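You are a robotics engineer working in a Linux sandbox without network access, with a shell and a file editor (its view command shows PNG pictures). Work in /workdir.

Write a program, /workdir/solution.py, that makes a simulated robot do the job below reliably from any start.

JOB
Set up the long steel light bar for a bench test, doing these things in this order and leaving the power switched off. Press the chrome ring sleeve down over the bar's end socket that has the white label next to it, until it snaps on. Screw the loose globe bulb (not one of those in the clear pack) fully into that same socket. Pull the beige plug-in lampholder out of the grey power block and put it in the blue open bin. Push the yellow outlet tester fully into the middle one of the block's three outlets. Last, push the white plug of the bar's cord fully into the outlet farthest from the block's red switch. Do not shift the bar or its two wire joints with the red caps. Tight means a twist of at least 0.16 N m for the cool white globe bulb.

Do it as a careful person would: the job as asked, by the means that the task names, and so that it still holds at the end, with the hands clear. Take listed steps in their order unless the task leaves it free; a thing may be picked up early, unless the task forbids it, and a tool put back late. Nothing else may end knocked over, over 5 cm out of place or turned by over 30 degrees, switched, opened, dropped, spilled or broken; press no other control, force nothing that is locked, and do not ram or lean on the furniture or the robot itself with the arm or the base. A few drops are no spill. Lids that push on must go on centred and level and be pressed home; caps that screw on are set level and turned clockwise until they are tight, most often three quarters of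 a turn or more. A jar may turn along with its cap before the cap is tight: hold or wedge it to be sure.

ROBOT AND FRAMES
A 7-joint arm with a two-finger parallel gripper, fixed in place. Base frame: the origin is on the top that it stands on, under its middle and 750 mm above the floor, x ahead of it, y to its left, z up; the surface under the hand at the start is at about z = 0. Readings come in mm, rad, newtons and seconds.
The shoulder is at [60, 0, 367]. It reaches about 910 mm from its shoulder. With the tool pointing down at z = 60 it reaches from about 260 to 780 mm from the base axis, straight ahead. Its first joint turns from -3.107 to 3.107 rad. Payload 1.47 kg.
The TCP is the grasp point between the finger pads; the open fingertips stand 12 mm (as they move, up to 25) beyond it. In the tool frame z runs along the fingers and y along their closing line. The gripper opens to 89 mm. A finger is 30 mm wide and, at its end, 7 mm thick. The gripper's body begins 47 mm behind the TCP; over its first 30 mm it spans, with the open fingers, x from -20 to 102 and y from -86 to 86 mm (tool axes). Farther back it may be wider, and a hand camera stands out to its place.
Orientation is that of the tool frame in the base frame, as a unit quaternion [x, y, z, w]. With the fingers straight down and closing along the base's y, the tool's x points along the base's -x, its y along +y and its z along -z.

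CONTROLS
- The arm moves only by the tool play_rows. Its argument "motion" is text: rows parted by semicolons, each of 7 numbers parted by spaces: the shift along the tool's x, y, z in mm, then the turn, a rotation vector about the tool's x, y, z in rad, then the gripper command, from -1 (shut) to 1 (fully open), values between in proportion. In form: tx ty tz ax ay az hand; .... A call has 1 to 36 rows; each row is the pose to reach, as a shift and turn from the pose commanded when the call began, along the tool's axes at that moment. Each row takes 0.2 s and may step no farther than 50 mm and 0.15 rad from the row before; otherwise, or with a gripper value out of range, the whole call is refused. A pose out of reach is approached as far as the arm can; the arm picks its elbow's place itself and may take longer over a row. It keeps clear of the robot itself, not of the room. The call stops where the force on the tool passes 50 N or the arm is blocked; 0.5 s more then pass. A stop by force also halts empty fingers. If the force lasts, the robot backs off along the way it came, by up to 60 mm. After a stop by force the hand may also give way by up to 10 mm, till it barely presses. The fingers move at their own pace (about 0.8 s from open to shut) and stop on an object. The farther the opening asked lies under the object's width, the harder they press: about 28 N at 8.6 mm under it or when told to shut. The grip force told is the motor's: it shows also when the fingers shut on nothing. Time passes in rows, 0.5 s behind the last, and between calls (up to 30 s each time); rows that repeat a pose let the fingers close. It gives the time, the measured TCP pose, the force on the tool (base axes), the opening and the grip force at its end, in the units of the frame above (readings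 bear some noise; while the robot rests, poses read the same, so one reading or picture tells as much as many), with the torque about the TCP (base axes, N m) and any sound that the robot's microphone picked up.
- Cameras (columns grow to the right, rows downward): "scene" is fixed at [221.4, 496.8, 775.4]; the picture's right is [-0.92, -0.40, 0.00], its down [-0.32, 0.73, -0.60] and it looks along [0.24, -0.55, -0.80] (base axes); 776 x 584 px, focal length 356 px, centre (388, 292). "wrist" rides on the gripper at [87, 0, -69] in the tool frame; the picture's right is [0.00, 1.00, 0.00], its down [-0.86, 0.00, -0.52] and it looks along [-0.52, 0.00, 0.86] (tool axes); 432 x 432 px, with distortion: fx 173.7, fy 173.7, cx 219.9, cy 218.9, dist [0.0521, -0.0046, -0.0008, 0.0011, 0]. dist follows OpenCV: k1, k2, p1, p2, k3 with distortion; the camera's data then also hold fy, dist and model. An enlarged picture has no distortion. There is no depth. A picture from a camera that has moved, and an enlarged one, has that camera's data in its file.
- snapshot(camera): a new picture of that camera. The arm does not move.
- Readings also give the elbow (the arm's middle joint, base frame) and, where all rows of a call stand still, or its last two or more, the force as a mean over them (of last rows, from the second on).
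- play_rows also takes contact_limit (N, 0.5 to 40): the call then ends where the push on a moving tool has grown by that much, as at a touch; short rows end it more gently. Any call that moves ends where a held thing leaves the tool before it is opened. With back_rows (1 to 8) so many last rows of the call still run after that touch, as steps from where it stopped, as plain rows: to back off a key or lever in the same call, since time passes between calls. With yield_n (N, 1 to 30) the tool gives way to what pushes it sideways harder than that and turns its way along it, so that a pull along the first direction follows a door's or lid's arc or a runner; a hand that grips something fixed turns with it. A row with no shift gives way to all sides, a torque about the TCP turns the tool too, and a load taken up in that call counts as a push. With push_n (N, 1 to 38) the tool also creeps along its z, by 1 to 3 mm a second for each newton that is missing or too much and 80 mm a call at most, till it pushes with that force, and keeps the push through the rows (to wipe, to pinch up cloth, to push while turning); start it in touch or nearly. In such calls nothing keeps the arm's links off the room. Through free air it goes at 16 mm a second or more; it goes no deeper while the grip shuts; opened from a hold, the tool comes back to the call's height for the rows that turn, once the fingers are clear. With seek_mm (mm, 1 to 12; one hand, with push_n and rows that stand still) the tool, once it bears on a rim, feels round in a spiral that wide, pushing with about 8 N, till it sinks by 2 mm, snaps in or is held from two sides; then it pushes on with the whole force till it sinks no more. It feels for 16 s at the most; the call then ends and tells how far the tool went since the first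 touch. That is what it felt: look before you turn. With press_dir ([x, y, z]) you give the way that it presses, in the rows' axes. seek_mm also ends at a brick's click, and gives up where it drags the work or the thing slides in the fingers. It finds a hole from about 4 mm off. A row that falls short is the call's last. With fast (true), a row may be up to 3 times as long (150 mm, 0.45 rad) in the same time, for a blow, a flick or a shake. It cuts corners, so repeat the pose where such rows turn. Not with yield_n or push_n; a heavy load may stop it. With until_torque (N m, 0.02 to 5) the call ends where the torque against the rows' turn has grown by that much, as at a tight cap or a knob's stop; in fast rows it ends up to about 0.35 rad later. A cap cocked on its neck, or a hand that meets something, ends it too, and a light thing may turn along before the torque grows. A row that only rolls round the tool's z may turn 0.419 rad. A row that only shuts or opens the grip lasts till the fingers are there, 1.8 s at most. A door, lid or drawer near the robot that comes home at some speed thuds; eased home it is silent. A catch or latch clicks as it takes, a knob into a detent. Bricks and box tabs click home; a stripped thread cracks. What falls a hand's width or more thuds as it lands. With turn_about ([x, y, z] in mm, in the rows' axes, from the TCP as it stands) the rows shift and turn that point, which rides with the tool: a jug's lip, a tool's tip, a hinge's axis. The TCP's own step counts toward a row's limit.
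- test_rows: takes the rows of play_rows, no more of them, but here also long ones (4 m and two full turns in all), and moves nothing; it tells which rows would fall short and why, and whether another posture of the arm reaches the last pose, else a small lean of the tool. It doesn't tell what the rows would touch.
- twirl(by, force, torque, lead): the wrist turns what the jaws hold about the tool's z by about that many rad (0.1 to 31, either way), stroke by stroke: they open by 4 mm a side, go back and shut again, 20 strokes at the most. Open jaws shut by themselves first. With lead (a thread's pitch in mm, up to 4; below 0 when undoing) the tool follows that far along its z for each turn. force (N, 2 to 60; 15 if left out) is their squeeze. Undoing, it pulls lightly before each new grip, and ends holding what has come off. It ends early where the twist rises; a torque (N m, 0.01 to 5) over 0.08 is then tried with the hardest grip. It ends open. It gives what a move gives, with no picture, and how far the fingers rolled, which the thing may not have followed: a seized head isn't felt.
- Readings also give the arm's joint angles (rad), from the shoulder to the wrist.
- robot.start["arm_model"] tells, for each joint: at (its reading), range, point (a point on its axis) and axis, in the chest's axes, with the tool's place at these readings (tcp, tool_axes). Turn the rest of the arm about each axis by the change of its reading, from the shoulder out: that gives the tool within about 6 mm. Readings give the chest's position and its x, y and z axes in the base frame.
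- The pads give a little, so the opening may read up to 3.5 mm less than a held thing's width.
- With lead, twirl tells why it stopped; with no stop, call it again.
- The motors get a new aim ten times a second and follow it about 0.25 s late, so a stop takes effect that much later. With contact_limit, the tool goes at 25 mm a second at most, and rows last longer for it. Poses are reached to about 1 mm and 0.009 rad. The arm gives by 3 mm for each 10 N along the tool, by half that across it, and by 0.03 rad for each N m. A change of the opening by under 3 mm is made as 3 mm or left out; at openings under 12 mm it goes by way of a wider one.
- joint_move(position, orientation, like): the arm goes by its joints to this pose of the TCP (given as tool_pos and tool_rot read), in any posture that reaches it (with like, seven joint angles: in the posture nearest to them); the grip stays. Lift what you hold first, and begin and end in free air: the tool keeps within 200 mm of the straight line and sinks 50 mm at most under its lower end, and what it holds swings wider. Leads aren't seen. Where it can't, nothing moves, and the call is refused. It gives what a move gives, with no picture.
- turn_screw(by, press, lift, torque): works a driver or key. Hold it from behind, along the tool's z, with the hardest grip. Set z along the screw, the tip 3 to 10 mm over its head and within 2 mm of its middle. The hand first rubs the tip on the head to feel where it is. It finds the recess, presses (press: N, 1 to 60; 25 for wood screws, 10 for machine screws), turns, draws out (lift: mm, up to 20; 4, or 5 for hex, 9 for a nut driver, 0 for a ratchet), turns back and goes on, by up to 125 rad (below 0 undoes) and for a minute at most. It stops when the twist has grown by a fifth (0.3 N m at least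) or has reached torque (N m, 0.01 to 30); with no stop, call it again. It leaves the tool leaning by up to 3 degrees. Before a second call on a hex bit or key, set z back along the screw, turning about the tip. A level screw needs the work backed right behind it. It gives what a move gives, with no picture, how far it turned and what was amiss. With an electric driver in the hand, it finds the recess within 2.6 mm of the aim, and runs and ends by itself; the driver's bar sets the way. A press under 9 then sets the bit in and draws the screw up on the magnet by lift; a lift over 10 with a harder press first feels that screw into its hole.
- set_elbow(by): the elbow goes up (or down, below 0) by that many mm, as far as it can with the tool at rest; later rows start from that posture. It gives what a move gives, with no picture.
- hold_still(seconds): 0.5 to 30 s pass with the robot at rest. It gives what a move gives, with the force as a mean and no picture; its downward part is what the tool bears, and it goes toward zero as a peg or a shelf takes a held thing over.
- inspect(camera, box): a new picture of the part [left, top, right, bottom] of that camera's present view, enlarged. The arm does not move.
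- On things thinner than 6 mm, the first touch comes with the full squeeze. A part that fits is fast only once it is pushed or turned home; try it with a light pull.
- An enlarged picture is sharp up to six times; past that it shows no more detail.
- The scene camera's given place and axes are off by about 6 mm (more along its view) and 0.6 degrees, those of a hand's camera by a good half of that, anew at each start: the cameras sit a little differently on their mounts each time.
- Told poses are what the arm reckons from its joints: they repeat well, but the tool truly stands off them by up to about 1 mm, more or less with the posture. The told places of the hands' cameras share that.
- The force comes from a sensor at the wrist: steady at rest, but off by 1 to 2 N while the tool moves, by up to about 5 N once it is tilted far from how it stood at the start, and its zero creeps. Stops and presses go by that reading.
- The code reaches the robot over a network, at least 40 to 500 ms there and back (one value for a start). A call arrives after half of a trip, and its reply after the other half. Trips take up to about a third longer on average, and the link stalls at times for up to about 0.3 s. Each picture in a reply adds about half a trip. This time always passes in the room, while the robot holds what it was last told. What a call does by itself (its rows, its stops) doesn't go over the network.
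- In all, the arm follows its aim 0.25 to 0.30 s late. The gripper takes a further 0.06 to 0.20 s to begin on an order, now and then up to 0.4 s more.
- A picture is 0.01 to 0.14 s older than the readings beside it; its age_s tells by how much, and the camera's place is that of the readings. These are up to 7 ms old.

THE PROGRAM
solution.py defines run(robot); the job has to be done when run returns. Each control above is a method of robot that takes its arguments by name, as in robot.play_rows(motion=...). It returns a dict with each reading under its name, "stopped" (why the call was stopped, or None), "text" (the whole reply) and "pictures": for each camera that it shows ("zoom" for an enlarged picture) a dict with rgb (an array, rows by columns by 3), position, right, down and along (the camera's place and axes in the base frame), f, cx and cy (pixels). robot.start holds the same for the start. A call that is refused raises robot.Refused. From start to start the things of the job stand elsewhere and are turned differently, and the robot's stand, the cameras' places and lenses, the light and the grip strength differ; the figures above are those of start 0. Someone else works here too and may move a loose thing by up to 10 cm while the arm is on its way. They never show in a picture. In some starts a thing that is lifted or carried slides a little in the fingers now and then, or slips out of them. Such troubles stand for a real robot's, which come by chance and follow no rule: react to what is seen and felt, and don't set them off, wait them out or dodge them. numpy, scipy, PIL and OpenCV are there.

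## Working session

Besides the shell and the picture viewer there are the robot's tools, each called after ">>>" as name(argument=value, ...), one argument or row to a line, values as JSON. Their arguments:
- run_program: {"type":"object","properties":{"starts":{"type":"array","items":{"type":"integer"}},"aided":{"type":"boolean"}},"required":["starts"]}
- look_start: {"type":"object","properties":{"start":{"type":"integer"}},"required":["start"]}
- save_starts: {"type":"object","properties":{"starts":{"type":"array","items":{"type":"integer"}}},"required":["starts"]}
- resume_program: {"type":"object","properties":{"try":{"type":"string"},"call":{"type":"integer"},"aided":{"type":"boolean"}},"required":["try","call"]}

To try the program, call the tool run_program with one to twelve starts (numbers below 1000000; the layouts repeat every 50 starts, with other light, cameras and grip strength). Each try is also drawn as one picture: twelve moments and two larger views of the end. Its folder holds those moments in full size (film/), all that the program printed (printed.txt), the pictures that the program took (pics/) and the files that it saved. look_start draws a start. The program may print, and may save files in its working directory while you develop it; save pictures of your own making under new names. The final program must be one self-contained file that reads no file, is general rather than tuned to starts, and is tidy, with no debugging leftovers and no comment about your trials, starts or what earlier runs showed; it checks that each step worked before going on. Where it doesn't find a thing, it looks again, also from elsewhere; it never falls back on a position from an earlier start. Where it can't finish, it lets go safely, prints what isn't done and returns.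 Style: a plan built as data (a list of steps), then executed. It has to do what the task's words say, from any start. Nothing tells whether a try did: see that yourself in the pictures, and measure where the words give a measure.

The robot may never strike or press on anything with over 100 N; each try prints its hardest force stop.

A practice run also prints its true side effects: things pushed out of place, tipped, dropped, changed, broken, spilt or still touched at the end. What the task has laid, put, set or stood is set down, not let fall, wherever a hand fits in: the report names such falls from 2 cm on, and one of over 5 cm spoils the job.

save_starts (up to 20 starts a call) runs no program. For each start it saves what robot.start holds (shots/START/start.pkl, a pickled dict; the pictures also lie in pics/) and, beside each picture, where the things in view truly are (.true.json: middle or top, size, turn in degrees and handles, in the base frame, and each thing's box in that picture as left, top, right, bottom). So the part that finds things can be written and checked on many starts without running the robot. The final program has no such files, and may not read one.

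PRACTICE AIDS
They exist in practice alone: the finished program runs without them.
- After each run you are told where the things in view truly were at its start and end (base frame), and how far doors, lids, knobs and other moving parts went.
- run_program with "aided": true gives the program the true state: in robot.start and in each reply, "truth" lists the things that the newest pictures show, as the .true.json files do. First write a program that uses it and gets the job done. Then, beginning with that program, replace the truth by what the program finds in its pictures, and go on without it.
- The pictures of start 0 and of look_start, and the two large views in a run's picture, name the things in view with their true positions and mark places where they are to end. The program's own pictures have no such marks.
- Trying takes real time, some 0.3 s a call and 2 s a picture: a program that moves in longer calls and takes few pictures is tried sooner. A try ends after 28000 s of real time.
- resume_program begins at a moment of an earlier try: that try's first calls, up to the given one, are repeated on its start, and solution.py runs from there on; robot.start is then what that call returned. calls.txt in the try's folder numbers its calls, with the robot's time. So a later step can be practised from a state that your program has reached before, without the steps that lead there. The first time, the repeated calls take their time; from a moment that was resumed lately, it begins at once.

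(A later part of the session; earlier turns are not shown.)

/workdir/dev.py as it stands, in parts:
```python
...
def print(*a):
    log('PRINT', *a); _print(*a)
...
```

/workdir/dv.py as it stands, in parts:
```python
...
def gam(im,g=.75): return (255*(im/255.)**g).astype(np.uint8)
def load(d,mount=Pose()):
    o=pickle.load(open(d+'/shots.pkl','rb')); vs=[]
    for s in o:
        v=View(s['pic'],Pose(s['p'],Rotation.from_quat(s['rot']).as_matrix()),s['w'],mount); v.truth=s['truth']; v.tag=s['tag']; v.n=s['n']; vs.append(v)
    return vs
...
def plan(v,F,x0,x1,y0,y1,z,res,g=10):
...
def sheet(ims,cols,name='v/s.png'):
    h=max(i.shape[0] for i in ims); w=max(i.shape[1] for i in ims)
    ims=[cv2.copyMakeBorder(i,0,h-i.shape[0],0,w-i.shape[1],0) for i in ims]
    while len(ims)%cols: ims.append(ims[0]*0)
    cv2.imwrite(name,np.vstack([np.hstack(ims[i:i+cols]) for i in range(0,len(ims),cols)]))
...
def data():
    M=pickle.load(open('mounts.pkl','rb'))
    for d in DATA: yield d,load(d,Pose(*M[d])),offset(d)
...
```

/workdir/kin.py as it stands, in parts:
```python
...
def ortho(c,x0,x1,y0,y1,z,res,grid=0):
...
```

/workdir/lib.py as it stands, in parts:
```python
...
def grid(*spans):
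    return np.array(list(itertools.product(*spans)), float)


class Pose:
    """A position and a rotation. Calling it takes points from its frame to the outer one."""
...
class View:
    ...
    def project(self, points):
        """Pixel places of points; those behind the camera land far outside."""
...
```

```bash
cd /workdir && cat dev.py build.sh res.py lg.sh sp.py dv.py; grep -n "def strand" -A45 kin.py | head -120
```

```text
# ================================================================ development only
import pickle as _pickle, time as _time, traceback as _tb, base64 as _b64, zlib as _zlib
np.set_printoptions(precision=1, suppress=True, linewidth=220)
_LOG = open('log.txt', 'w'); _SHOTS = []; _T0 = _time.process_time(); _print = print
RESUME = None; FIRST = 0; LAST = 99; _STATES = {}
def log(*a):
    _LOG.write(' '.join(str(x) for x in a) + '\n'); _LOG.flush()
def print(*a):
    log('PRINT', *a); _print(*a)
def _caller():
    return '>'.join(f.name for f in _tb.extract_stack()[:-2] if f.name not in ('<module>', 'run', '_run', 'call', 'play', 'wrap', '<lambda>', 'view_of', 'carry_out', '_carry', '_fs2', '_sh2') and 'solution' in f.filename)[-70:]
class Recorder:
    def __init__(s, robot):
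        s._r = robot; s.start = robot.start; s.Refused = robot.Refused; s.n = 0; s.last = robot.start; s.truth = None
    def __getattr__(s, name):
        def call(**kw):
            s.n += 1
            try: r = getattr(s._r, name)(**kw)
            except s.Refused as e:
                log('#%d' % s.n, name, 'REFUSED', e, _caller(), kw.get('like')); raise
            known = ('time', 'tool_', 'contact_force', 'moment', 'gripper_w', 'finger_f', 'joint angles', 'elbow', 'joints allow', 'chest', 'truth', 'mean force', 'stops so far', 'picture', 'zoom', 'wrist')
            extra = [l[:150] for l in r['text'].split('\n') if l and not l.startswith(known)]
            if name in ('inspect', 'snapshot'):
                pic = list(r['pictures'].values())[-1]; s.truth = r.get('truth')
                _SHOTS.append(dict(n=s.n, tag=_caller(), pic=pic, p=s.last['tool_pos'], rot=s.last['tool_rot'], w=s.last['gripper_width'], truth=r.get('truth'), fits=[], mount=(_JOB[0].eye.mount.p, _JOB[0].eye.mount.R)))
                log('#%d' % s.n, 'pic', len(_SHOTS) - 1, _caller())
            elif 'tool_pos' in r:
                s.last = r
                log('#%d' % s.n, name[:5], _caller(), 't%.0f' % r['time'], np.array(r['tool_pos']), 'F', np.array(r['contact_force']), 'M', r['moment'], 'w', r['gripper_width'], 'q', np.round(r['joint angles'], 2).tolist(), extra or '')
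            else: log('#%d' % s.n, name, r['text'])
            return r
        return call
_NAMES = dict(SLEEVE='chrome socket sleeve', BULB='cool white globe bulb', LAMPHOLDER='plug-in lampholder', BIN='parts bin', TESTER='outlet tester', PLUG='extension cord plug', SOCKET='fourth lampholder', OUTLETS='middle bench outlet')
def _oname(o):
    for k, v in globals().items():
        if k.isupper() and (v is o or getattr(v, 'outline', None) is o): return k
def _report(name, m):
    if m.pose is None: return log('   SEE', name, 'none')
    _SHOTS[-1]['fits'].append((name, m.pose.p, m.pose.R, m.score))
    t = [(x['centre'], x.get('yaw'), x.get('tilt')) for x in _JOB[0].arm.robot.truth or [] if x['name'] == _NAMES.get(name) and 'centre' in x]
    log('   SEE', name, '%.2f' % m.score, m.pose.p, 'yaw %.0f' % m.pose.yaw, 'up', np.round(m.pose.R[2], 2).tolist(), 'TRUE %s' % t if t else '')
_fit = fit; _search = search; _JOB = [None]
def fit(outline, *a, **k):
    r = _fit(outline, *a, **k)
    if not _tb.extract_stack()[-2].name.startswith(('search', '<listcomp>')): _report(_oname(outline), r[0])
    return r
def search(thing, *a, **k):
    t = _time.process_time(); r = _search(thing, *a, **k)
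    for m in r[:2] or [Match(None, 0)]: _report(_oname(thing.outline), m)
    if _time.process_time() - t > 3: log('   slow search %.0f' % (_time.process_time() - t))
    return r
_choose = Arm.choose
def _ch(self, options, *a, **k):
    t = _time.process_time()
    try: return _choose(self, options, *a, **k)
    finally:
        if _time.process_time() - t > 3: log('   slow choose %.0f' % (_time.process_time() - t), len(options))
Arm.choose = _ch
def _enc(v):
    if isinstance(v, Pose): return ('Pose', v.p, v.R)
    if isinstance(v, dict): return {k: _enc(x) for k, x in v.items()}
    if type(v) in (tuple, list): return type(v)(_enc(x) for x in v)
    return v
def _dec(v):
    if isinstance(v, tuple) and len(v) == 3 and isinstance(v[0], str) and v[0] == 'Pose': return Pose(v[1], v[2])
    if isinstance(v, dict): return {k: _dec(x) for k, x in v.items()}
    if type(v) in (tuple, list): return type(v)(_dec(x) for x in v)
    return v
_carry = carry_out; _Job = Job; _plan = build_plan
def carry_out(job, step):
    i = [s.title for s in _plan(job)].index(step.title)
    if not FIRST <= i <= LAST: return True
    rec = job.arm.robot
    st = {k: v for k, v in rec.start.items() if k not in ('truth', 'pictures')}
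    st['pictures'] = {k: {**p, 'rgb': None} for k, p in rec.start['pictures'].items()}
    _STATES[i] = dict(n=rec.n, start=st, job=_enc({k: v for k, v in vars(job).items() if k not in ('arm', 'eye', 'room', 'load', 'hold', 'held', 'seeming')}), solids=_enc(job.room.solids), mount=_enc(job.eye.mount), opening=job.arm.opening)
    log('STEP', i, step.title, 'after call', rec.n)
    return _carry(job, step)
def Job(robot):
    if RESUME:
        S = _pickle.loads(_zlib.decompress(_b64.b64decode(RESUME))); now = robot.start
        for p in S['start']['pictures'].values(): p['rgb'] = np.zeros((432, 432, 3), np.uint8)
        robot.start = S['start']; robot.n = S['n']
    job = _JOB[0] = _Job(robot)
    if RESUME:
        vars(job).update(_dec(S['job'])); job.room.solids.update(_dec(S['solids'])); job.eye.mount = _dec(S['mount']); job.arm.opening = S['opening']; job.arm.take(now); job.arm.aim = job.arm.pose
        for k in set(job.room.solids) - set(S['solids']): job.room.remove(k)
    return job
_run = run
def run(robot):
    try: _run(Recorder(robot))
    except Exception: print(_tb.format_exc())
    finally:
        log('CPU', _time.process_time() - _T0); _pickle.dump(_SHOTS, open('shots.pkl', 'wb')); _pickle.dump(_STATES, open('states.pkl', 'wb'))
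_fs = Bench.follow_slide
def _fs2(self):
    h = self.held
    try: _fs(self)
    finally:
        if h is not self.held: log('   SLID', self.load.name, self.held.p - h.p, 'deg %.1f' % self.held.angle_to(h), 'down', -self.arm.pose.R[2])
Bench.follow_slide = _fs2
_sh = Bench.see_held
_OFF = dict(sleeve=(0, 0, -11), bulb=(0, 0, -11.5), tester=(0, 0, 0), plug=(0, 0, 0), lampholder=(0, 0, -28))
def _sh2(self):
    r = _sh(self); tool = self.arm.pose
    t = [x for x in self.arm.robot.truth or [] if x['name'] == _NAMES[self.load.name.upper()] and 'centre' in x]
    log('   HELD', self.load.name, 'true', t and tool.local(t[0]['centre']) - self.held(_OFF[self.load.name]), t and t[0].get('tilt'), 'seen', r and r.p - self.held.p, r and 'deg %.1f' % np.degrees(turn_vector(r.R @ self.held.R.T)[1]), 'down', -tool.R[2])
    return r
Bench.see_held = _sh2
#!/bin/bash
# build.sh final | dev | exp
cd /workdir
case $1 in
 final) cat src/*.py > solution.py;;
 dev) cat src/*.py dev.py > solution.py; [ -f hooks.py ] && cat hooks.py >> solution.py;;
 exp) cat src/*.py exp.py dev.py > solution.py; [ -f hooks.py ] && cat hooks.py >> solution.py;;
esac
cat src/*.py > lib.py
python -m py_compile solution.py && wc -l solution.py
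# res.py RUNDIR STEP [LAST]  -> hooks.py
import sys,pickle,zlib,base64,glob
d=glob.glob('runs/'+sys.argv[1]+'*')[0]; i=int(sys.argv[2]); S=pickle.load(open(d+'/states.pkl','rb'))[i]
open('hooks.py','w').write('RESUME=%r\nFIRST=%d\nLAST=%s\n'%(base64.b64encode(zlib.compress(pickle.dumps(S))),i,sys.argv[3] if len(sys.argv)>3 else 99))
print(d,'call',S['n'])
#!/bin/bash
# lg.sh RUN [pattern] : compact log
for d in runs/$1*; do echo "== $d"; grep -E "${2:-STEP|PRINT|SEE|slow|REFUSED|heard|stopped|CPU|leant}" $d/log.txt | sed -E "s/ up \[0.0, 0.0, 1.0\]//; s/ M \[[^]]*\]//; s/; the commanded pose.*//; s/\.0([],)])/\1/g" | cut -c1-${W:-200}; done
import pickle,sys,glob,cv2,numpy as np,lib
from dv import *
# sp.py RUNGLOB idx|all cols size [raw]
d=sys.argv[1]; ds=sorted(glob.glob('runs/'+d+'*')) if d!='-' else [sorted(glob.glob('runs/*'))[-1]]
cols=int(sys.argv[3]); sz=int(sys.argv[4]) if len(sys.argv)>4 else 432
ims=[]
for d in ds:
    o=pickle.load(open(d+'/shots.pkl','rb'))
    a=sys.argv[2]
    idx=range(len(o)) if a=='all' else range(*[int(v) for v in a.split(':')]) if a[0].isdigit() and ':' in a else [int(i) for i in a.split(',')] if a[-1].isdigit() else [i for i,s in enumerate(o) if re.search(a,s['tag'])]
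    for i in idx:
        if i>=len(o): continue
        s=o[i]; v=View(s['pic'],Pose(s['p'],Rotation.from_quat(s['rot']).as_matrix()),s['w'],Pose(*s.get('mount',())))
        items=[(getattr(getattr(lib,n),'outline',getattr(lib,n)),Pose(p,R)) for n,p,R,sc in s.get('fits',[])[:2]] if len(sys.argv)<6 else []
        if s['pic']['rgb'].shape[0]!=s['pic']['rgb'].shape[1]: im=cv2.resize(np.ascontiguousarray(gam(s['pic']['rgb'])[...,::-1]),(sz*4//3,sz),interpolation=cv2.INTER_AREA)
        else: im=overlay(v,items,sz,False)
        cv2.putText(im,'%s:%d %s'%(d.split('start')[1],i,' '.join('%.2f'%f[3] for f in s.get('fits',[])[:2])),(3,14),0,.5,(0,255,255)); ims.append(im)
sheet(ims,cols)
import pickle,glob,re,cv2,numpy as np,time
from lib import *
np.set_printoptions(precision=2,suppress=True,linewidth=200)
def gam(im,g=.75): return (255*(im/255.)**g).astype(np.uint8)
def load(d,mount=Pose()):
    o=pickle.load(open(d+'/shots.pkl','rb')); vs=[]
    for s in o:
        v=View(s['pic'],Pose(s['p'],Rotation.from_quat(s['rot']).as_matrix()),s['w'],mount); v.truth=s['truth']; v.tag=s['tag']; v.n=s['n']; vs.append(v)
    return vs
def offset(d):
    return np.array([float(x) for x in re.findall(r'-?\d+\.?',open(d+'/log.txt').readline())])
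def plan(v,F,x0,x1,y0,y1,z,res,g=10):
    xs=np.arange(x1,x0,-res); ys=np.arange(y1,y0,-res); X,Y=np.meshgrid(xs,ys,indexing='ij')
    uv=v.project(F(np.stack([X,Y,X*0+z],-1))).astype(np.float32)
    im=np.ascontiguousarray(gam(cv2.remap(v.rgb,uv[...,0],uv[...,1],cv2.INTER_CUBIC))[...,::-1]); ov=im.copy()
    if not g: return im
    for x in np.arange(np.ceil(x0/g)*g,x1,g):
        r=int(round((x1-x)/res)); cv2.line(ov,(0,r),(im.shape[1],r),(0,255,0),1)
        for i in (im,ov): cv2.putText(i,'%d'%x,(0,r),0,.4,(0,255,255))
    for y in np.arange(np.ceil(y0/g)*g,y1,g):
        r=int(round((y1-y)/res)); cv2.line(ov,(r,0),(r,im.shape[0]),(0,255,0),1)
        for i in (im,ov): cv2.putText(i,'%d'%y,(r,10),0,.4,(0,255,255))
    return cv2.addWeighted(im,.8,ov,.2,0)
def sheet(ims,cols,name='v/s.png'):
    h=max(i.shape[0] for i in ims); w=max(i.shape[1] for i in ims)
    ims=[cv2.copyMakeBorder(i,0,h-i.shape[0],0,w-i.shape[1],0) for i in ims]
    while len(ims)%cols: ims.append(ims[0]*0)
    cv2.imwrite(name,np.vstack([np.hstack(ims[i:i+cols]) for i in range(0,len(ims),cols)]))
DATA=['runs/044_start2']+sorted(glob.glob('runs/045_*'))
def overlay(v,items,sz=432,mask=True):
    k=sz/v.rgb.shape[0]
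    im=cv2.resize(np.ascontiguousarray(gam(v.rgb)[...,::-1]),(sz,sz),interpolation=cv2.INTER_AREA if k<1 else cv2.INTER_CUBIC)
    if mask:
        cs,_=cv2.findContours((v.clear<.5).astype(np.uint8),cv2.RETR_LIST,cv2.CHAIN_APPROX_SIMPLE); cv2.drawContours(im,[(c*k).astype(int) for c in cs],-1,(255,128,0),1)
    for o,p in items:
        if p is None: continue
        pts,d,sh=o.seen_from(p.local(v.camera.p)[None])
        for u in v.project(p(pts[0][sh[0]])): cv2.circle(im,tuple((((u+.5)*k-.5)*16).astype(int).tolist()),16,(0,255,0),-1,cv2.LINE_AA,4)
    return im
def data():
    M=pickle.load(open('mounts.pkl','rb'))
    for d in DATA: yield d,load(d,Pose(*M[d])),offset(d)
def tune(mk,params,cases,reach,rounds=2,deltas=(-1,-.5,-.25,.25,.5,1),fixed=()):
    """cases: [views,pose(,axes)]"""
    def ev(P,upd=False):
        o=mk(**P); s=[]
        for c in cases:
            m=fit(o,c[0],c[1],reach,.6,.1,keep=1,axes=c[2] if len(c)>2 else np.eye(3))[0]; s.append(m.score)
            if upd: c[1]=m.pose
        return np.mean(s)
    best=ev(params,True); print('start %.3f'%best)
    for r in range(rounds):
        for k in params:
            if k in fixed: continue
            for d in deltas:
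                pass
            sc=[(ev({**params,k:params[k]+d}),d) for d in deltas]; s,d=max(sc)
            if s>best+.002: params[k]+=d; best=ev(params,True)
        print('%.3f'%best,params)
    return params
179:def strand(a,out,c,o):
180-    r=a.robot.snapshot(camera='wrist'); cam=r['pictures']['wrist']; out.append(cam)
181-    x0,x1,y0,y1=-100+o[0],135+o[0],225+max(0,o[1]) if o[1]<100 else 500,460+o[1]
182-    g=ortho(cam,x0,x1,y0,y1,3,1.).astype(np.float32).mean(2)
183-    th=cv2.morphologyEx(g,cv2.MORPH_TOPHAT,cv2.getStructuringElement(2,(17,17)))
184-    n,l,st,_=cv2.connectedComponentsWithStats((th>.4*np.percentile(th,99.5)).astype(np.uint8))
185-    i,j=np.nonzero(l==1+np.argmax(st[1:,4])); return np.c_[x1-i,y1-j]
186-def oncord(P,k):
187-    Q=P[np.linalg.norm(P-P[k],axis=1)<18]; c=Q.mean(0); d=np.linalg.svd(Q-c,full_matrices=False)[2][0]; d*=np.sign(d[1])
188-    return np.r_[c,0],np.degrees(np.arctan2(d[1],d[0]))
189-def grab(a,G,az):
190-    tipat(a,G+[0,0,90],T(0,az)); a.grip(40); tipat(a,G+[0,0,-5],T(0,az),step=15,contact_limit=3); a.move(a.p+[0,0,1]); a.grip(0); a.move(a.p+[0,0,20],step=10)
191-def ppose(t): return pose([*t['centre'][:2],7.5],hdir(np.radians(t['yaw']+90)),UP)
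192-def proj(c,P):
193-    d=np.asarray(P,float)-c['position']
194-    z=d@c['along']; z=np.where(z>1,z,np.nan)
195-    x=(d@c['right'])/z; y=(d@c['down'])/z
196-    if 'dist' in c:
197-        k1,k2,p1,p2,k3=c['dist']; r=x*x+y*y; g=1+k1*r+k2*r*r
198-        g=np.where(r<4,g,np.nan)
199-        x,y=x*g+2*p1*x*y+p2*(r+2*x*x),y*g+p1*(r+2*y*y)+2*p2*x*y
200-    return np.stack([c['cx']+c['f']*x,c['cy']+c['f']*y],-1)
201-def ortho(c,x0,x1,y0,y1,z,res,grid=0):
202-    # image: up = +x, left = +y
203-    xs=np.arange(x1,x0,-res); ys=np.arange(y1,y0,-res)
204-    X,Y=np.meshgrid(xs,ys,indexing='ij')
205-    uv=np.nan_to_num(proj(c,np.stack([X,Y,np.full_like(X,z,dtype=float)],-1).astype(float)),nan=-9).astype(np.float32)
206-    im=cv2.remap(c['rgb'],uv[...,0]-.5,uv[...,1]-.5,cv2.INTER_CUBIC)
207-    im=np.ascontiguousarray(im[...,::-1])
208-    if grid:
209-        ov=im.copy()
210-        for x in np.arange(np.ceil(x0/grid)*grid,x1,grid):
211-            r=int(round((x1-x)/res)); cv2.line(ov,(0,r),(im.shape[1],r),(0,255,0),1); cv2.putText(im,'%d'%x,(0,r),0,.4,(0,255,255));cv2.putText(ov,'%d'%x,(0,r),0,.4,(0,255,255))
212-        for y in np.arange(np.ceil(y0/grid)*grid,y1,grid):
213-            r=int(round((y1-y)/res)); cv2.line(ov,(r,0),(r,im.shape[0]),(0,255,0),1); cv2.putText(im,'%d'%y,(r,10),0,.4,(0,255,255));cv2.putText(ov,'%d'%y,(r,10),0,.4,(0,255,255))
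214-        im=cv2.addWeighted(im,.75,ov,.25,0)
215-    return im
216-def gam(im,g=.6): return (255*(im/255.)**g).astype(np.uint8)
217-def ray(c,u,v):
218-    d=c['along']+c['right']*(u-c['cx'])/c['f']+c['down']*(v-c['cy'])/c['f']; return d/np.linalg.norm(d)
219-def tri(obs):
220-    A=np.zeros((3,3));b=np.zeros(3)
221-    for c,u,v in obs:
222-        d=ray(c,u,v);M=np.eye(3)-np.outer(d,d);A+=M;b+=M@c['position']
223-    return np.linalg.solve(A,b)
224-def onz(c,u,v,z):
```

View /workdir/start0/pics/000_scene.png

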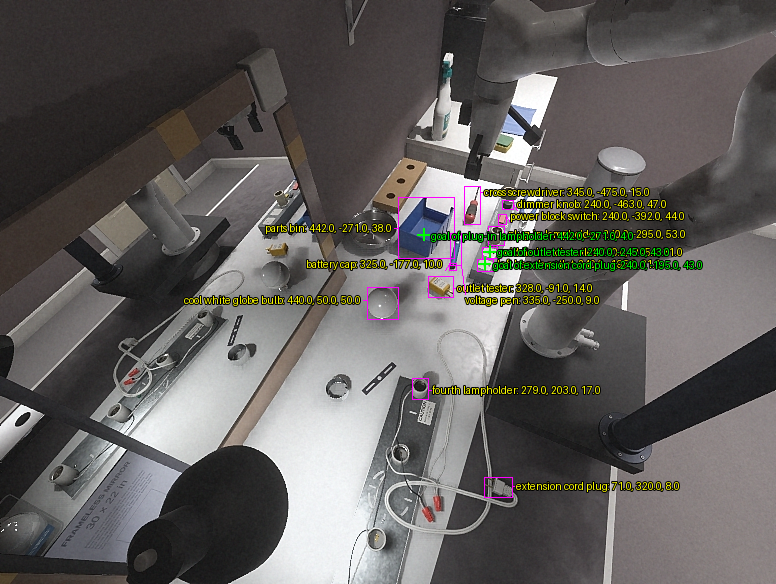

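```bash
cd /workdir && ls runs | tail -40; python - <<'E'
from dv import *
for d,vs,o in data():
    print(d,o,[(i,v.tag[-18:],v.tool.p.round().tolist()) for i,v in enumerate(vs) if v.distortion.any()][:12])
    break
E
cat exp.py | head -80
```

```text
024_start50
025_start50
026_start50
027_start1
028_start1
029_start1
030_start1
031_start1
032_start1
033_start1
034_start1
035_start1
036_start2
037_start2
038_start50
039_start50
040_start50
041_start50
042_start50
043_start100
043_start2
043_start9
044_start2
045_start100
045_start110
045_start13
045_start16
045_start33
045_start4
045_start57
045_start9
046_start0
047_start0
048_start0
049_start0
050_start0
051_start0
052_start1
052_start2
052_start9
runs/044_start2 [  0. 400.   0.] [(0, 'wide', [201.0, 302.0, 311.0]), (1, 'wide', [389.0, 57.0, 311.0]), (2, 'wide', [274.0, -256.0, 311.0]), (8, 'wide', [438.0, 99.0, 260.0]), (9, 'wide', [327.0, 307.0, 116.0]), (11, 'wide', [441.0, 452.0, 173.0]), (13, 'wide', [281.0, 600.0, 240.0]), (16, 'wide', [440.0, 665.0, 114.0]), (18, 'wide', [109.0, 733.0, 188.0])]
def run(robot):
    arm=Arm(robot); eye=Eye(arm)
    def go(opts):
        pose,q=arm.choose([(c,[[p]],p) for c,p in opts],arm.width); arm.travel(pose,q)
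    arm.room.put('things',Pose(),(150,-560,0),(560,700,110))
    arm.room.put('shelf',Pose(),(400,-900,640),(900,900,700))
    for P,az in (((400,-30,330),-30),((300,-330,330),-40),((330,250,330),30)):
        R=turn(UP,az)@turn([0,1,0],-65)@np.diag([-1.,1,-1])
        go([(0,Pose(P,R))]); eye.wide()
```

```bash
cd /workdir && python - <<'E'
from dv import *
ims=[]
for d,vs,o in data():
    if not any(k in d for k in ('start2','start100','start9','start16')): continue
    ws=[v for v in vs if v.distortion.any()]
    F=Pose(o)
    # best view of the cord
    c=F([150,330,0]); 
    def sc(v):
        u=v.project(F(grid((30,280),(50,480),(0,))))
        return -np.abs(u-216).max()
    v=max(ws,key=sc)
    print(d,o,v.tool.p)
    ims.append(plan(v,F,-20,520,-30,620,3,1.2,50))
sheet(ims,2)
E
grep -n "" runs/042_start50/*.py 2>/dev/null | head -5; ls runs/042_start50 runs/041_start50 | head -30
```

```text
runs/044_start2 [  0. 400.   0.] [108.8 733.2 188.3]
runs/045_start100 [0. 0. 0.] [200.6 302.9 310.9]
runs/045_start16 [-50.   0.   0.] [201.2 303.5 310.6]
runs/045_start9 [-50.  50.   0.] [201.3 302.6 310.2]
1:import numpy as np, cv2, pickle
2:from scipy.spatial.transform import Rotation as Rot
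3:np.set_printoptions(precision=2,suppress=True,linewidth=200)
4:UP=np.array([0,0,1.])
5:def unit(v):
runs/041_start50:
calls.txt
film
film.png
log.txt
out.pkl
pics
printed.txt
solution.py

runs/042_start50:
calls.txt
film
film.png
log.txt
out.pkl
pics
printed.txt
solution.py
```

View /workdir/v/s.png

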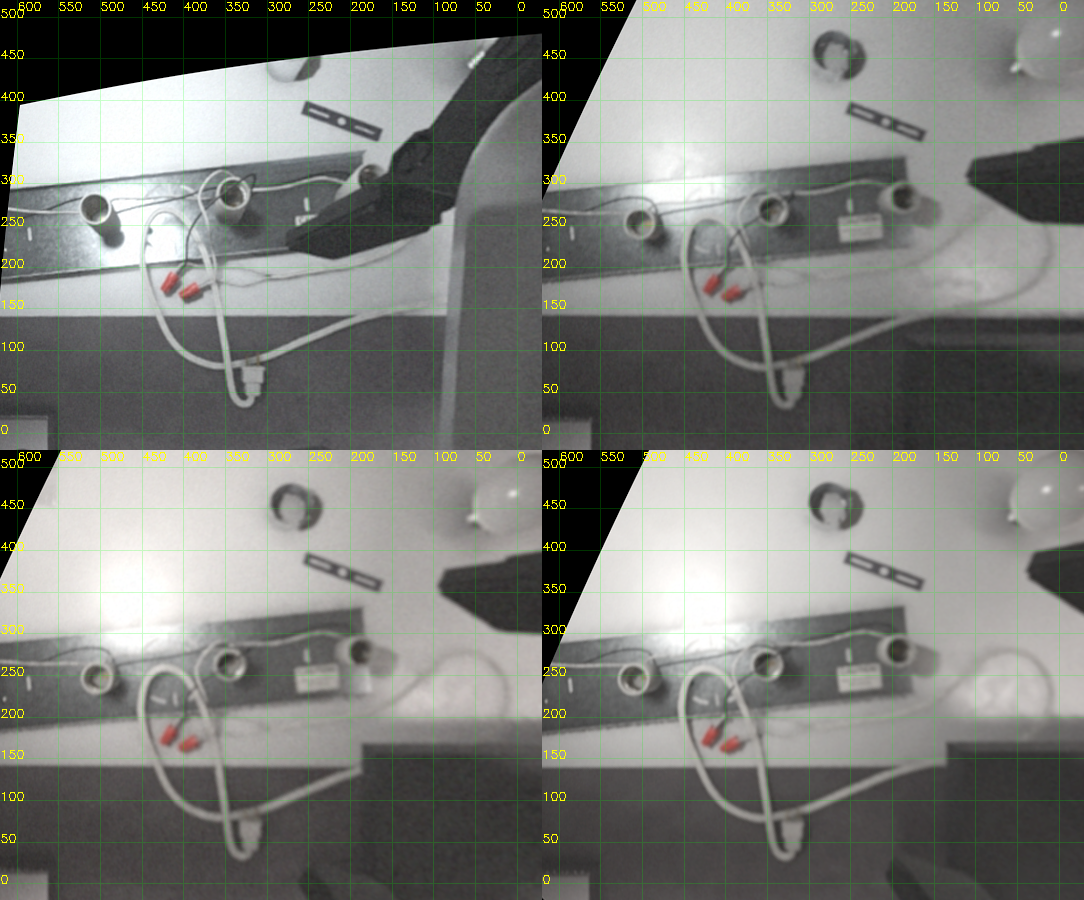

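```bash
cd /workdir && for r in 038 039 040 041 042; do echo "=== $r"; awk '/^def run/,0' runs/${r}_start50/solution.py | head -40 | cut -c1-230; done; sed -n 165,178p kin.py
```

```text
=== 038
def run(robot):
    a=Arm(robot); N='extension cord plug'; out=[]; snap=snapper(a,N,out); O=np.zeros(3)
    W=lambda: wide(robot,out,O)
    a.goto([350,0,300],T(0,0)); a.goto([200,300,250],T(0,0))
    tipat(a,O+[70,320,80],T(0,-1),23); a.grip(29); tipat(a,O+[70,320,0],T(0,-1),23,step=10,contact_limit=8); a.grip(0); a.move(a.p+[0,0,20],step=10)
    for q,az in (([120,300,32],40),([190,285,34],80),([280,285,34],90),([365,295,32],80)):
        tipat(a,O+q,T(0,az),23,step=15)
    a.move(a.p-[0,0,40],step=4,contact_limit=2); a.grip(45); a.move(a.p+[0,0,130]); snap(O+[365,295,0],50)
    a.move(O+[100,280,220],T(0,90)); P=strand(a,out,0,O); G,az=oncord(P,np.argmin(np.abs(P[:,1]-255))); print('G',G,az); grab(a,G,az)
    for q,az in (([90,340,35],95),([100,430,35],85),([125,520,30],75),([130,560,10],70)):
        tipat(a,O+q,T(0,az),step=15)
    a.grip(36); a.move(a.p+[0,0,130]); a.move(O+[365,280,170],T(0,80)); o=ppose(tr(a,N,O+[365,295,0]))
    p,R=hold(o,-90,1,(0,-5),23); a.move(p+[0,0,80],R); a.move(p,step=10,contact_limit=5); a.grip(0); a.move(a.p+[0,0,25],step=10)
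    for q,az in (([410,220,35],70),([425,110,35],50),([430,10,32],35)):
        tipat(a,O+q,T(0,az),23,step=15)
    a.move(a.p-[0,0,40],step=4,contact_limit=2); a.grip(45); a.move(a.p+[0,0,160]); snap(O+[430,10,0],50); W()
    a.move(O+[330,200,250],T(0,60)); a.move(O+[60,290,220],T(0,90)); P=strand(a,out,0,O); G,az=oncord(P,np.argmin(P[:,0]+1000*(P[:,1]<255))); print('G',G,az); grab(a,G,az)
    for q,az in (([40,380,30],75),([85,450,10],70)):
        tipat(a,O+q,T(0,az),step=15)
    a.grip(45); a.move(a.p+[0,0,160]); a.move(O+[330,200,250],T(0,60)); a.move(O+[400,0,200],T(20,35)); W(); snap(O+[430,10,0],50)
=== 039
def run(robot):
    a=Arm(robot); N='extension cord plug'; out=[]; snap=snapper(a,N,out); O=np.zeros(3); a.hand=0
    o=pose([389,83,7.5],hdir(np.radians(64)),UP); G=(-33,1,(-0.5,6),23)
    p,R=hold(o,*G)
    a.move(p-40*R[:,2]+[0,0,40],R); a.grip(38); a.move(p-25*R[:,2]+[0,0,5]); snap(o[0],40); a.move(p+[0,0,-3],step=5,contact_limit=2); a.move(a.p+[0,0,.7]); a.grip(0); a.move(a.p+[0,0,60]); snap(a.p+20*a.R[:,2],36)
    o2=pose([240,-195,40+9+40],-UP,X); p,R=hold(o2,*G)
    a.move([380,-60,160],T(10,20)); a.move(p+[0,0,20],R); a.move(p); snap(a.p+25*a.R[:,2],40); wide(robot,out)
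=== 040
def run(robot):
    a=Arm(robot); N='extension cord plug'; out=[]; snap=snapper(a,N,out); O=np.zeros(3)
    a.move(a.p+[-1,0,-12]); snap(a.p+30*a.R[:,2],50); a.move(a.p+[0,0,-24],step=2,contact_limit=3); snap(a.p+30*a.R[:,2],50)
    a.push(10,seek_mm=4,press_dir=-UP); snap(a.p+30*a.R[:,2],50)
    steps(a,1.5,14,42); snap(a.p+30*a.R[:,2],50)
=== 041
def run(robot):
    a=Arm(robot); N='extension cord plug'; out=[]; snap=snapper(a,N,out); O=np.zeros(3)
    steps(a,1.5,14,13); snap(a.p+30*a.R[:,2],50)
    a.move(a.p+[0,0,3]); a.grip(30); snap(a.p+30*a.R[:,2],50)
    t=a.truth(N,a.zoom(a.p,60)); c=np.array(t['centre'])
    corner=a.p+24.9*a.R[:,2]+15*a.R[:,0]; print('corner',corner)
    a.move(a.p+[0,0,c[2]+12-corner[2]]); a.move(a.p+[c[0]+2-corner[0],0,0]); a.grip(0); snap(a.p+30*a.R[:,2],50)
    steps(a,1.5,22,44); snap(a.p+30*a.R[:,2],50)
=== 042
def run(robot):
    a=Arm(robot); N='extension cord plug'; out=[]; snap=snapper(a,N,out); O=np.zeros(3)
    a.grip(34); a.move(a.p-60*a.R[:,2]); snap([240,-195,60],50)
    R=T(0,-90); a.move([240,-195,170],R); a.grip(30); snap([240,-195,70],60); a.move([240,-195,80+25+3],step=10,contact_limit=3); a.grip(0); snap([240,-195,70],60)
    steps(a,1.5,22,42); snap([240,-195,70],60); a.move(a.p+[0,0,8]); a.grip(30); a.move(a.p+[0,0,60]); snap([240,-195,60],50)
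    c=pickle.load(open('/workdir/shots/%d/start.pkl'%START,'rb'))['pictures']['scene'] if 0 else None
    r=robot.inspect(camera='scene',box=BOX); out.append(r['pictures']['zoom']); pickle.dump(out,open('out.pkl','wb'))
    ref={'white wire splice':[173,385,7],'black wire splice':[185.5,411,7],'vanity light bar':[257,419,10],'split cord end':[188,288,2]}
    print('CAPS',[(t['name'][:5],(np.array(t['centre'])-o-ref.get(t['name'],0)).round().tolist()) for t in r['truth'] if t['name'] in ref])
def leaned(a,t,R,w):
    t=np.asarray(t,float); ax=unit(np.cross(UP,t-[60,0,0]))
    for d in range(0,58,3):
        Q=rotm(-ax*np.radians(d))@R; p=t-tip(w)*Q[:,2]+[0,0,15*abs(Q[2,0])]
        q=a.kin.ik(p,Q,a.q)
        if q is not None and q[3]>.85: break
    return p,Q
def tipat(a,t,R,w=5,**kw):
    return a.move(*leaned(a,t,R,w),**kw)
```

View /workdir/runs/042_start50/film.png

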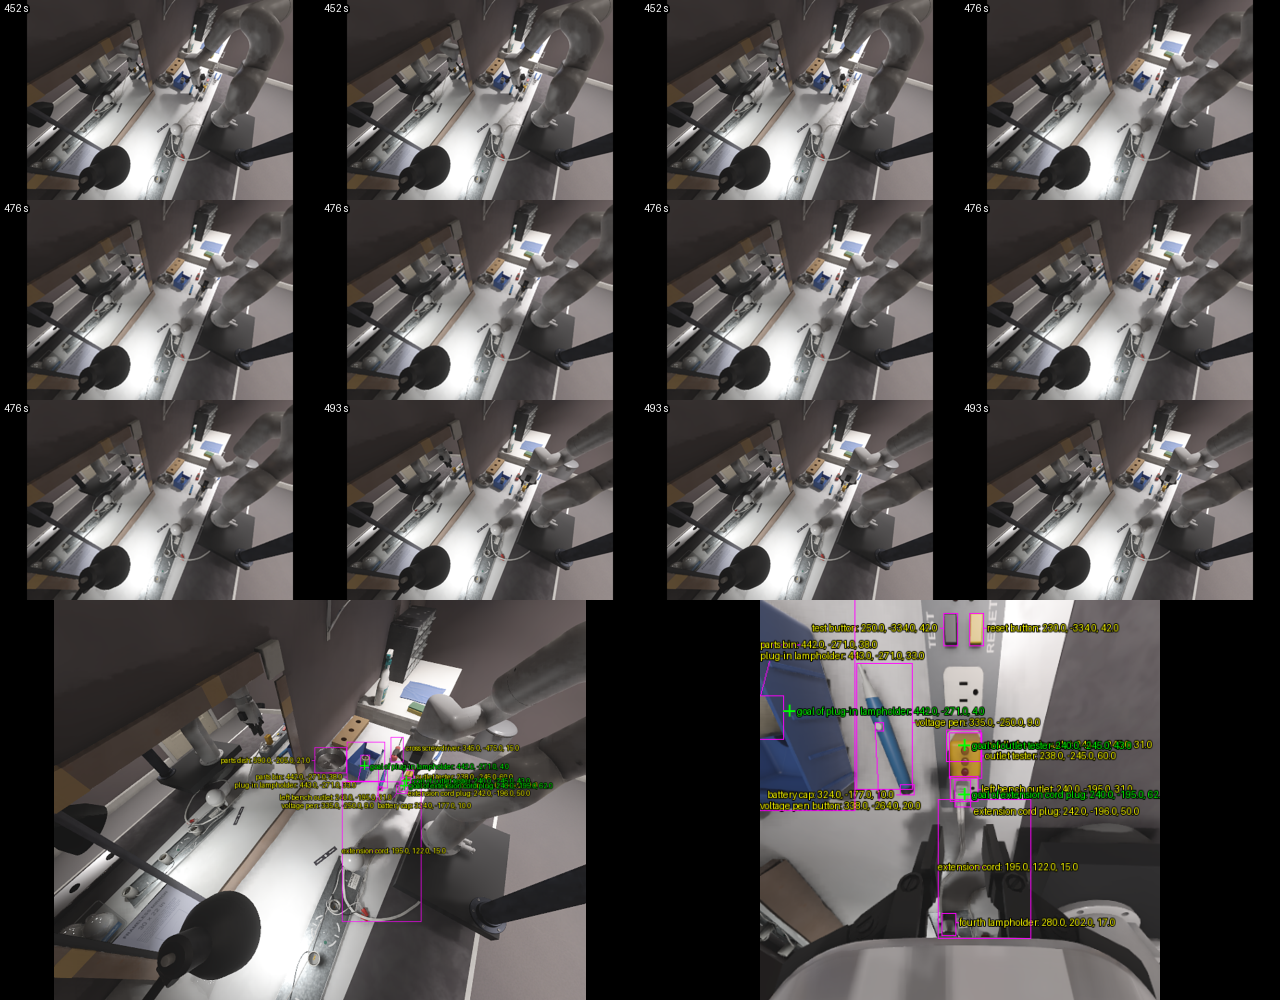

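```bash
cd /workdir && cat runs/042_start50/printed.txt | tail -20 | cut -c1-250; grep -h CAPS runs/03[3-9]*/printed.txt runs/03[3-9]*/log.txt | cut -c1-200 | tail -20; ls runs/038_start50/film runs/038_start50/pics | head -40; python - <<'E'
import pickle,cv2,numpy as np,kin
o=pickle.load(open('runs/038_start50/out.pkl','rb'))+pickle.load(open('runs/039_start50/out.pkl','rb'))+pickle.load(open('runs/042_start50/out.pkl','rb'))
ims=[]
for c in o:
    print(c['rgb'].shape,np.round(c['position']))
    if c['position'][2]>600: ims.append(kin.gam(kin.ortho(c,-100,520,-250,620,3,1.5,50),.75))
import dv; dv.sheet(ims,2)
E
```

```text
CAPS [('extensio', [399.0, 62.0, 43.0], -160.0), ('split co', [4.0, 1.0, 0.0], -89.0)]
CAPS [('extensio', [328.0, -58.0, 83.0], -149.0), ('split co', [3.0, -21.0, 0.0], -95.0)]
CAPS [('extensio', [256.0, -168.0, 92.0], -120.0)]
CAPS [('extensio', [237.0, -215.0, 78.0], -90.0)]
CAPS [('white', [0.0, 1.0, 0.0]), ('split', [4.0, 1.0, 0.0]), ('black', [4.0, 2.0, 0.0])]
CAPS [('white', [0.0, 1.0, 0.0]), ('black', [4.0, 2.0, 0.0])]
CAPS [('black', [4.0, 2.0, 0.0]), ('white', [0.0, 1.0, 0.0]), ('vanit', [0.0, 0.0, 0.0])]
CAPS [('black', [4.0, 2.0, 0.0]), ('white', [0.0, 1.0, 0.0]), ('vanit', [0.0, 0.0, 0.0])]
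CAPS [('split', [4.0, 1.0, 0.0]), ('vanit', [0.0, 0.0, 0.0])]
CAPS [('split', [4.0, 1.0, 0.0])]
CAPS [('split', [4.0, 1.0, 0.0])]
CAPS [('split', [4.0, 1.0, 0.0])]
CAPS []
CAPS []
CAPS [('white', [1.0, 2.0, 0.0]), ('black', [4.0, 2.0, 0.0])]
CAPS [('split', [5.0, 1.0, 0.0])]
CAPS [('split', [2.0, 3.0, 0.0])]
CAPS [('split', [2.0, -41.0, 0.0])]
CAPS [('split', [16.0, -14.0, 0.0])]
CAPS []
runs/038_start50/film:
00_327s.png
01_345s.png
02_345s.png
03_364s.png
04_364s.png
05_386s.png
06_386s.png
07_407s.png
08_407s.png
09_429s.png
10_429s.png
11_436s.png

runs/038_start50/pics:
247_zoom.json
247_zoom.png
249_wrist.json
249_wrist.png
265_zoom.json
265_zoom.png
277_zoom.json
277_zoom.png
278_zoom.json
278_zoom.png
281_wrist.json
281_wrist.png
295_zoom.json
295_zoom.png
296_zoom.json
296_zoom.png
(432, 432, 3) [379. 380. 230.]
(432, 432, 3) [101. 367. 289.]
(432, 432, 3) [501.  62. 264.]
(584, 776, 3) [222. 497. 775.]
(432, 432, 3) [ 61. 378. 290.]
(584, 776, 3) [222. 497. 775.]
(432, 432, 3) [447.  34. 295.]
(432, 432, 3) [366.  35. 157.]
(432, 432, 3) [374.  52. 198.]
(432, 432, 3) [ 371. -194.  121.]
(584, 776, 3) [222. 497. 775.]
(432, 432, 3) [ 402. -195.  140.]
(432, 432, 3) [ 239. -281.  239.]
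(432, 432, 3) [ 240. -281.  177.]
(432, 432, 3) [ 244. -284.  168.]
(432, 432, 3) [ 240. -281.  226.]
```

View /workdir/v/s.png

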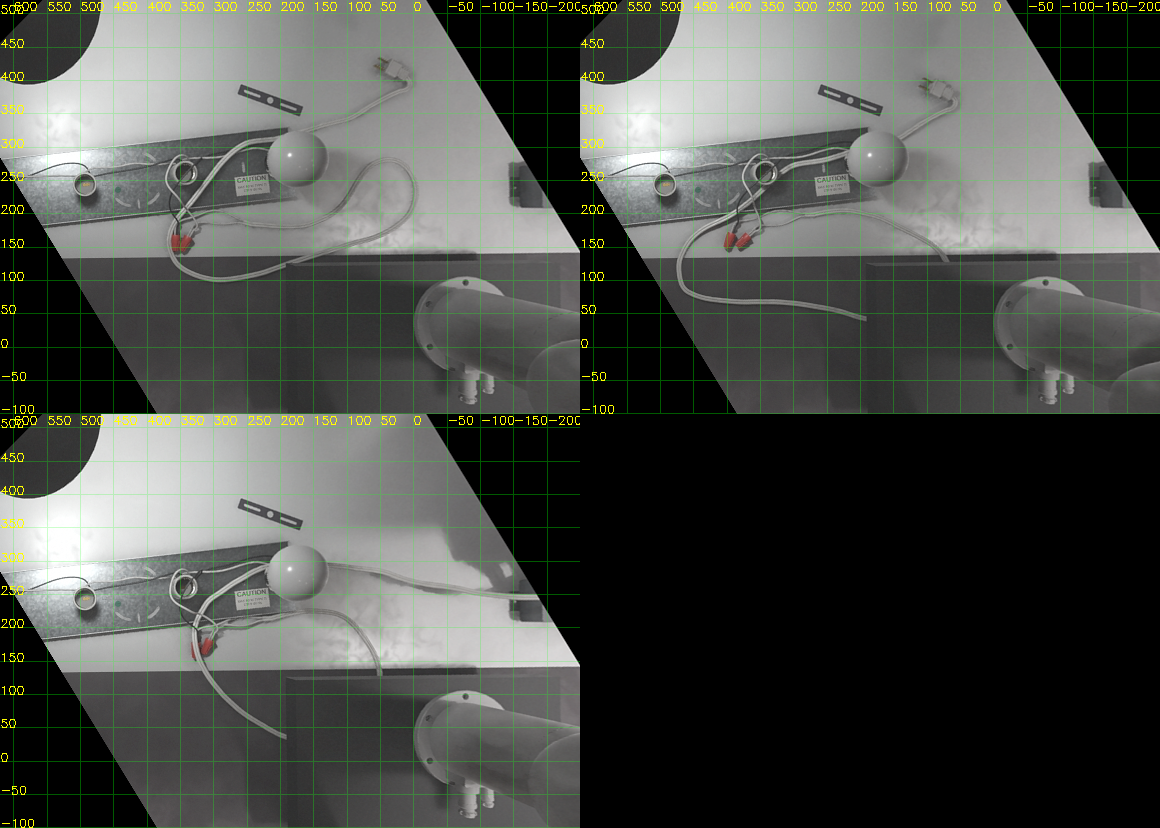

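```bash
cd /workdir && grep -v "^CAPS" runs/038_start50/log.txt | cut -c1-150 | sed -n 18,62p; grep "^G" runs/038_start50/printed.txt; python - <<'E'
import cv2,glob,dv
fs=sorted(glob.glob('runs/038_start50/film/*.png'))
print(cv2.imread(fs[0]).shape)
dv.sheet([cv2.resize(cv2.imread(f)[280:584,290:640],None,fx=1.1,fy=1.1) for f in fs[1::2]],3)
E
```

```text
move t 360.4 [363.2 294.1 160.5] F [-0.2, -0.2, 0.0] M [0.05, -0.03, 0.01] w 44.8 0.1 q [ 0.07  0.18  0.69  2.42 -0.2   0.59 -0.48] ['stops so far: 1,
   off by 2.0 0.004
TRUTH {'name': 'extension cord plug', 'centre': [349.0, 297.0, 9.0], 'yaw': 13.0, 'tilt': 90, 'foot_top_z': [0.0, 18.0]}
move t 362.7 [100.6 280.  219.4] F [-0.3, 0.2, 0.2] M [-0.01, -0.06, 0.01] w 44.8 0.1 q [ 0.66 -0.68  0.81  2.81  0.6   0.93 -0.6 ] ['stops so far: 1,
G [108.41 253.44   0.  ] 116.90558090381805
move t 364.4 [108.7 253.3 114.6] F [-0.4, 0.4, 0.3] M [-0.05, -0.08, 0.01] w 44.8 0.0 q [ 0.63 -0.22  0.9   2.97  0.54  0.35 -1.03] ['stops so far: 1,
grip t 365.7 [108.3 253.5 114.6] F [-0.2, 0.0, 0.4] M [0.01, -0.05, 0.01] w 40.0 0.2 q [ 0.64 -0.22  0.91  2.97  0.54  0.35 -1.03] ['mean force: [-0.2
move t 369.2 [108.5 253.1  52.3] F [-0.2, -0.1, 0.3] M [0.03, -0.03, 0.01] w 40.0 0.1 q [ 0.91  0.25  0.21  2.87 -1.01  0.06  0.08] ["out of reach, ap
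   off by 32.7 0.005
move t 370.0 [108.6 253.5  53.8] F [-0.2, -0.2, 0.2] M [0.04, -0.05, 0.01] w 40.0 0.0 q [ 0.89  0.24  0.23  2.88 -0.99  0.07  0.06] ['stops so far: 1,
grip t 371.5 [108.6 253.5  53.8] F [-0.1, -0.3, 0.3] M [0.05, -0.03, 0.01] w 0.0 22.5 q [ 0.89  0.24  0.23  2.88 -0.99  0.06  0.06] ['mean force: [-0.
move t 372.6 [108.8 253.6  73.6] F [-0.2, 0.3, 0.3] M [-0.02, -0.04, 0.01] w 0.0 22.5 q [ 0.6   0.12  0.61  2.95 -0.58  0.12 -0.26] ['stops so far: 1,
move t 374.5 [ 90.  340.6  59.4] F [-0.2, 0.1, 0.1] M [0.01, -0.04, 0.01] w 0.0 22.1 q [ 0.94  0.34  0.41  2.65 -0.64  0.22  0.3 ] ['stops so far: 1, 
move t 376.4 [ 99.9 429.4  59.5] F [-0.3, -0.3, 0.4] M [0.06, -0.06, 0.01] w 0.0 22.1 q [ 1.02  0.5   0.4   2.35 -0.54  0.38  0.4 ] ['stops so far: 1,
move t 378.6 [125.6 520.5  55.4] F [-0.3, -0.2, 0.4] M [0.04, -0.05, 0.01] w 0.0 22.0 q [ 1.07  0.7   0.37  1.99 -0.46  0.54  0.45] ['stops so far: 1,
move t 380.0 [130.2 559.7  34.6] F [-0.1, -0.3, 0.5] M [0.06, -0.04, 0.01] w 0.0 22.3 q [ 1.14  0.83  0.33  1.79 -0.44  0.6   0.51] ['stops so far: 1,
grip t 381.7 [130.4 559.5  34.6] F [-0.4, -0.2, 0.3] M [0.04, -0.07, 0.01] w 35.9 0.1 q [ 1.14  0.83  0.33  1.79 -0.44  0.59  0.51] ['mean force: [-0.
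move t 382.9 [129.9 558.4 165. ] F [-0.1, -0.5, 0.3] M [0.08, -0.02, 0.01] w 35.9 0.1 q [ 1.05  0.55  0.44  1.84 -0.32  0.81  0.43] ['stops so far: 1,
move t 386.2 [364.2 280.8 170.3] F [-0.3, -0.1, 0.2] M [0.03, -0.06, 0.01] w 35.9 0.1 q [ 0.38  0.1   0.36  2.44 -0.06  0.61 -0.61] ['stops so far: 1,
TRUTH {'name': 'extension cord plug', 'centre': [349.0, 297.0, 9.0], 'yaw': 13.0, 'tilt': 90, 'foot_top_z': [0.0, 18.0]}
move t 388.5 [349.4 296.5 107.7] F [-0.2, -0.2, 0.2] M [0.03, -0.04, 0.02] w 35.9 0.0 q [ 0.41  0.29  0.36  2.45 -0.25  0.43 -0.81] ['stops so far: 1,
move t 392.5 [349.3 296.8  33.6] F [0.0, 0.0, 0.2] M [0.02, -0.03, 0.01] w 35.9 0.0 q [ 0.53  0.52  0.2   2.4  -0.42  0.25 -0.68] ['stops so far: 1, t
   off by 6.2 0.003
grip t 394.0 [349.3 296.8  33.6] F [-0.3, -0.1, 0.4] M [0.02, -0.03, 0.02] w 23.5 27.6 q [ 0.53  0.52  0.2   2.4  -0.42  0.25 -0.68] ['mean force: [-0
move t 395.3 [348.6 296.3  57.9] F [-0.4, -0.4, -0.1] M [0.08, -0.05, 0.01] w 23.5 27.7 q [ 0.48  0.45  0.26  2.42 -0.38  0.31 -0.72] ['stops so far: 
move t 397.4 [411.1 220.4  61. ] F [-0.4, 0.0, 0.0] M [0.01, -0.04, 0.01] w 24.0 28.0 q [ 0.37  0.42  0.16  2.43 -0.22  0.29 -0.5 ] ['stops so far: 1,
   off by 1.6 0.003
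move t 399.7 [424.2 109.5  60. ] F [-0.4, 0.1, -0.2] M [0.06, -0.02, -0.01] w 24.0 28.0 q [ 0.18  0.36  0.08  2.56 -0.13  0.23 -0.49] ['stops so far: 
move t 401.7 [430.5  10.6  57.8] F [-0.3, 0.5, -0.5] M [-0.02, -0.05, 0.01] w 24.0 28.3 q [-0.01  0.35  0.02  2.59 -0.06  0.21 -0.54] ['stops so far: 
move t 404.0 [429.9  10.6  33.4] F [-0.5, -0.3, 0.6] M [0.03, -0.05, 0.01] w 23.5 27.9 q [ 0.01  0.44  0.01  2.57 -0.07  0.13 -0.53] ['stops so far: 1
   off by 15.6 0.000
grip t 405.4 [429.9  10.6  33.4] F [-0.1, -0.2, 0.2] M [0.05, -0.03, 0.01] w 44.3 0.2 q [ 0.01  0.44  0.01  2.57 -0.07  0.13 -0.53] ['mean force: [-0.
move t 406.9 [430.1  10.6 193.4] F [-0.6, -0.6, 0.1] M [0.1, -0.09, 0.01] w 44.3 0.0 q [-0.03 -0.1   0.07  2.58  0.    0.66 -0.59] ['stops so far: 1, 
TRUTH {'name': 'extension cord plug', 'centre': [418.0, 30.0, 8.0], 'yaw': -29.0, 'tilt': 90, 'foot_top_z': [0.0, 15.0]}
move t 409.2 [330.7 201.3 250.4] F [-0.1, -0.4, 0.2] M [0.05, -0.01, 0.01] w 44.3 0.0 q [ 0.3  -0.36  0.33  2.62  0.15  0.87 -0.53] ['stops so far: 1,
   off by 1.5 0.003
move t 411.4 [ 60.4 289.9 220.7] F [-0.2, -0.1, 0.2] M [0.02, -0.05, 0.01] w 44.3 0.1 q [ 0.9  -0.58  0.7   2.79  0.49  0.88 -0.38] ['stops so far: 1,
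G [107.29 296.75   0.  ] 82.69958388695765
move t 413.0 [107.4 297.  114.9] F [-0.4, -0.4, -0.1] M [0.06, -0.07, 0.0] w 44.3 0.1 q [ 0.53 -0.06  0.92  2.85  0.14  0.33 -0.12] ['stops so far: 1,
grip t 414.2 [107.4 296.8 114. ] F [-0.2, -0.1, 0.5] M [0.02, -0.04, 0.01] w 39.7 0.1 q [ 0.53 -0.05  0.92  2.85  0.12  0.33 -0.11] ['mean force: [-0.
move t 418.9 [108.  297.2  24.3] F [0.5, -1.2, 2.8] M [0.05, -0.01, 0.01] w 39.7 0.1 q [ 1.01  0.44  0.17  2.67 -1.13  0.08  0.84] ['stops so far: 1, 
   off by 4.8 0.006
move t 419.8 [108.  297.6  25.3] F [-0.2, -0.3, 0.4] M [0.04, -0.05, 0.01] w 39.7 0.1 q [ 1.    0.43  0.17  2.68 -1.13  0.08  0.84] ['stops so far: 1,
grip t 421.4 [108.  297.5  25.2] F [-0.3, -0.2, 0.4] M [0.04, -0.02, 0.01] w 4.9 27.7 q [ 1.    0.44  0.17  2.68 -1.13  0.08  0.84] ['mean force: [-0.
move t 422.8 [107.8 296.6  45.3] F [-0.3, -0.4, 0.1] M [0.06, 0.0, 0.02] w 4.9 27.6 q [ 0.87  0.35  0.33  2.73 -0.96  0.14  0.68] ['stops so far: 1, t
(400, 640, 3)
```

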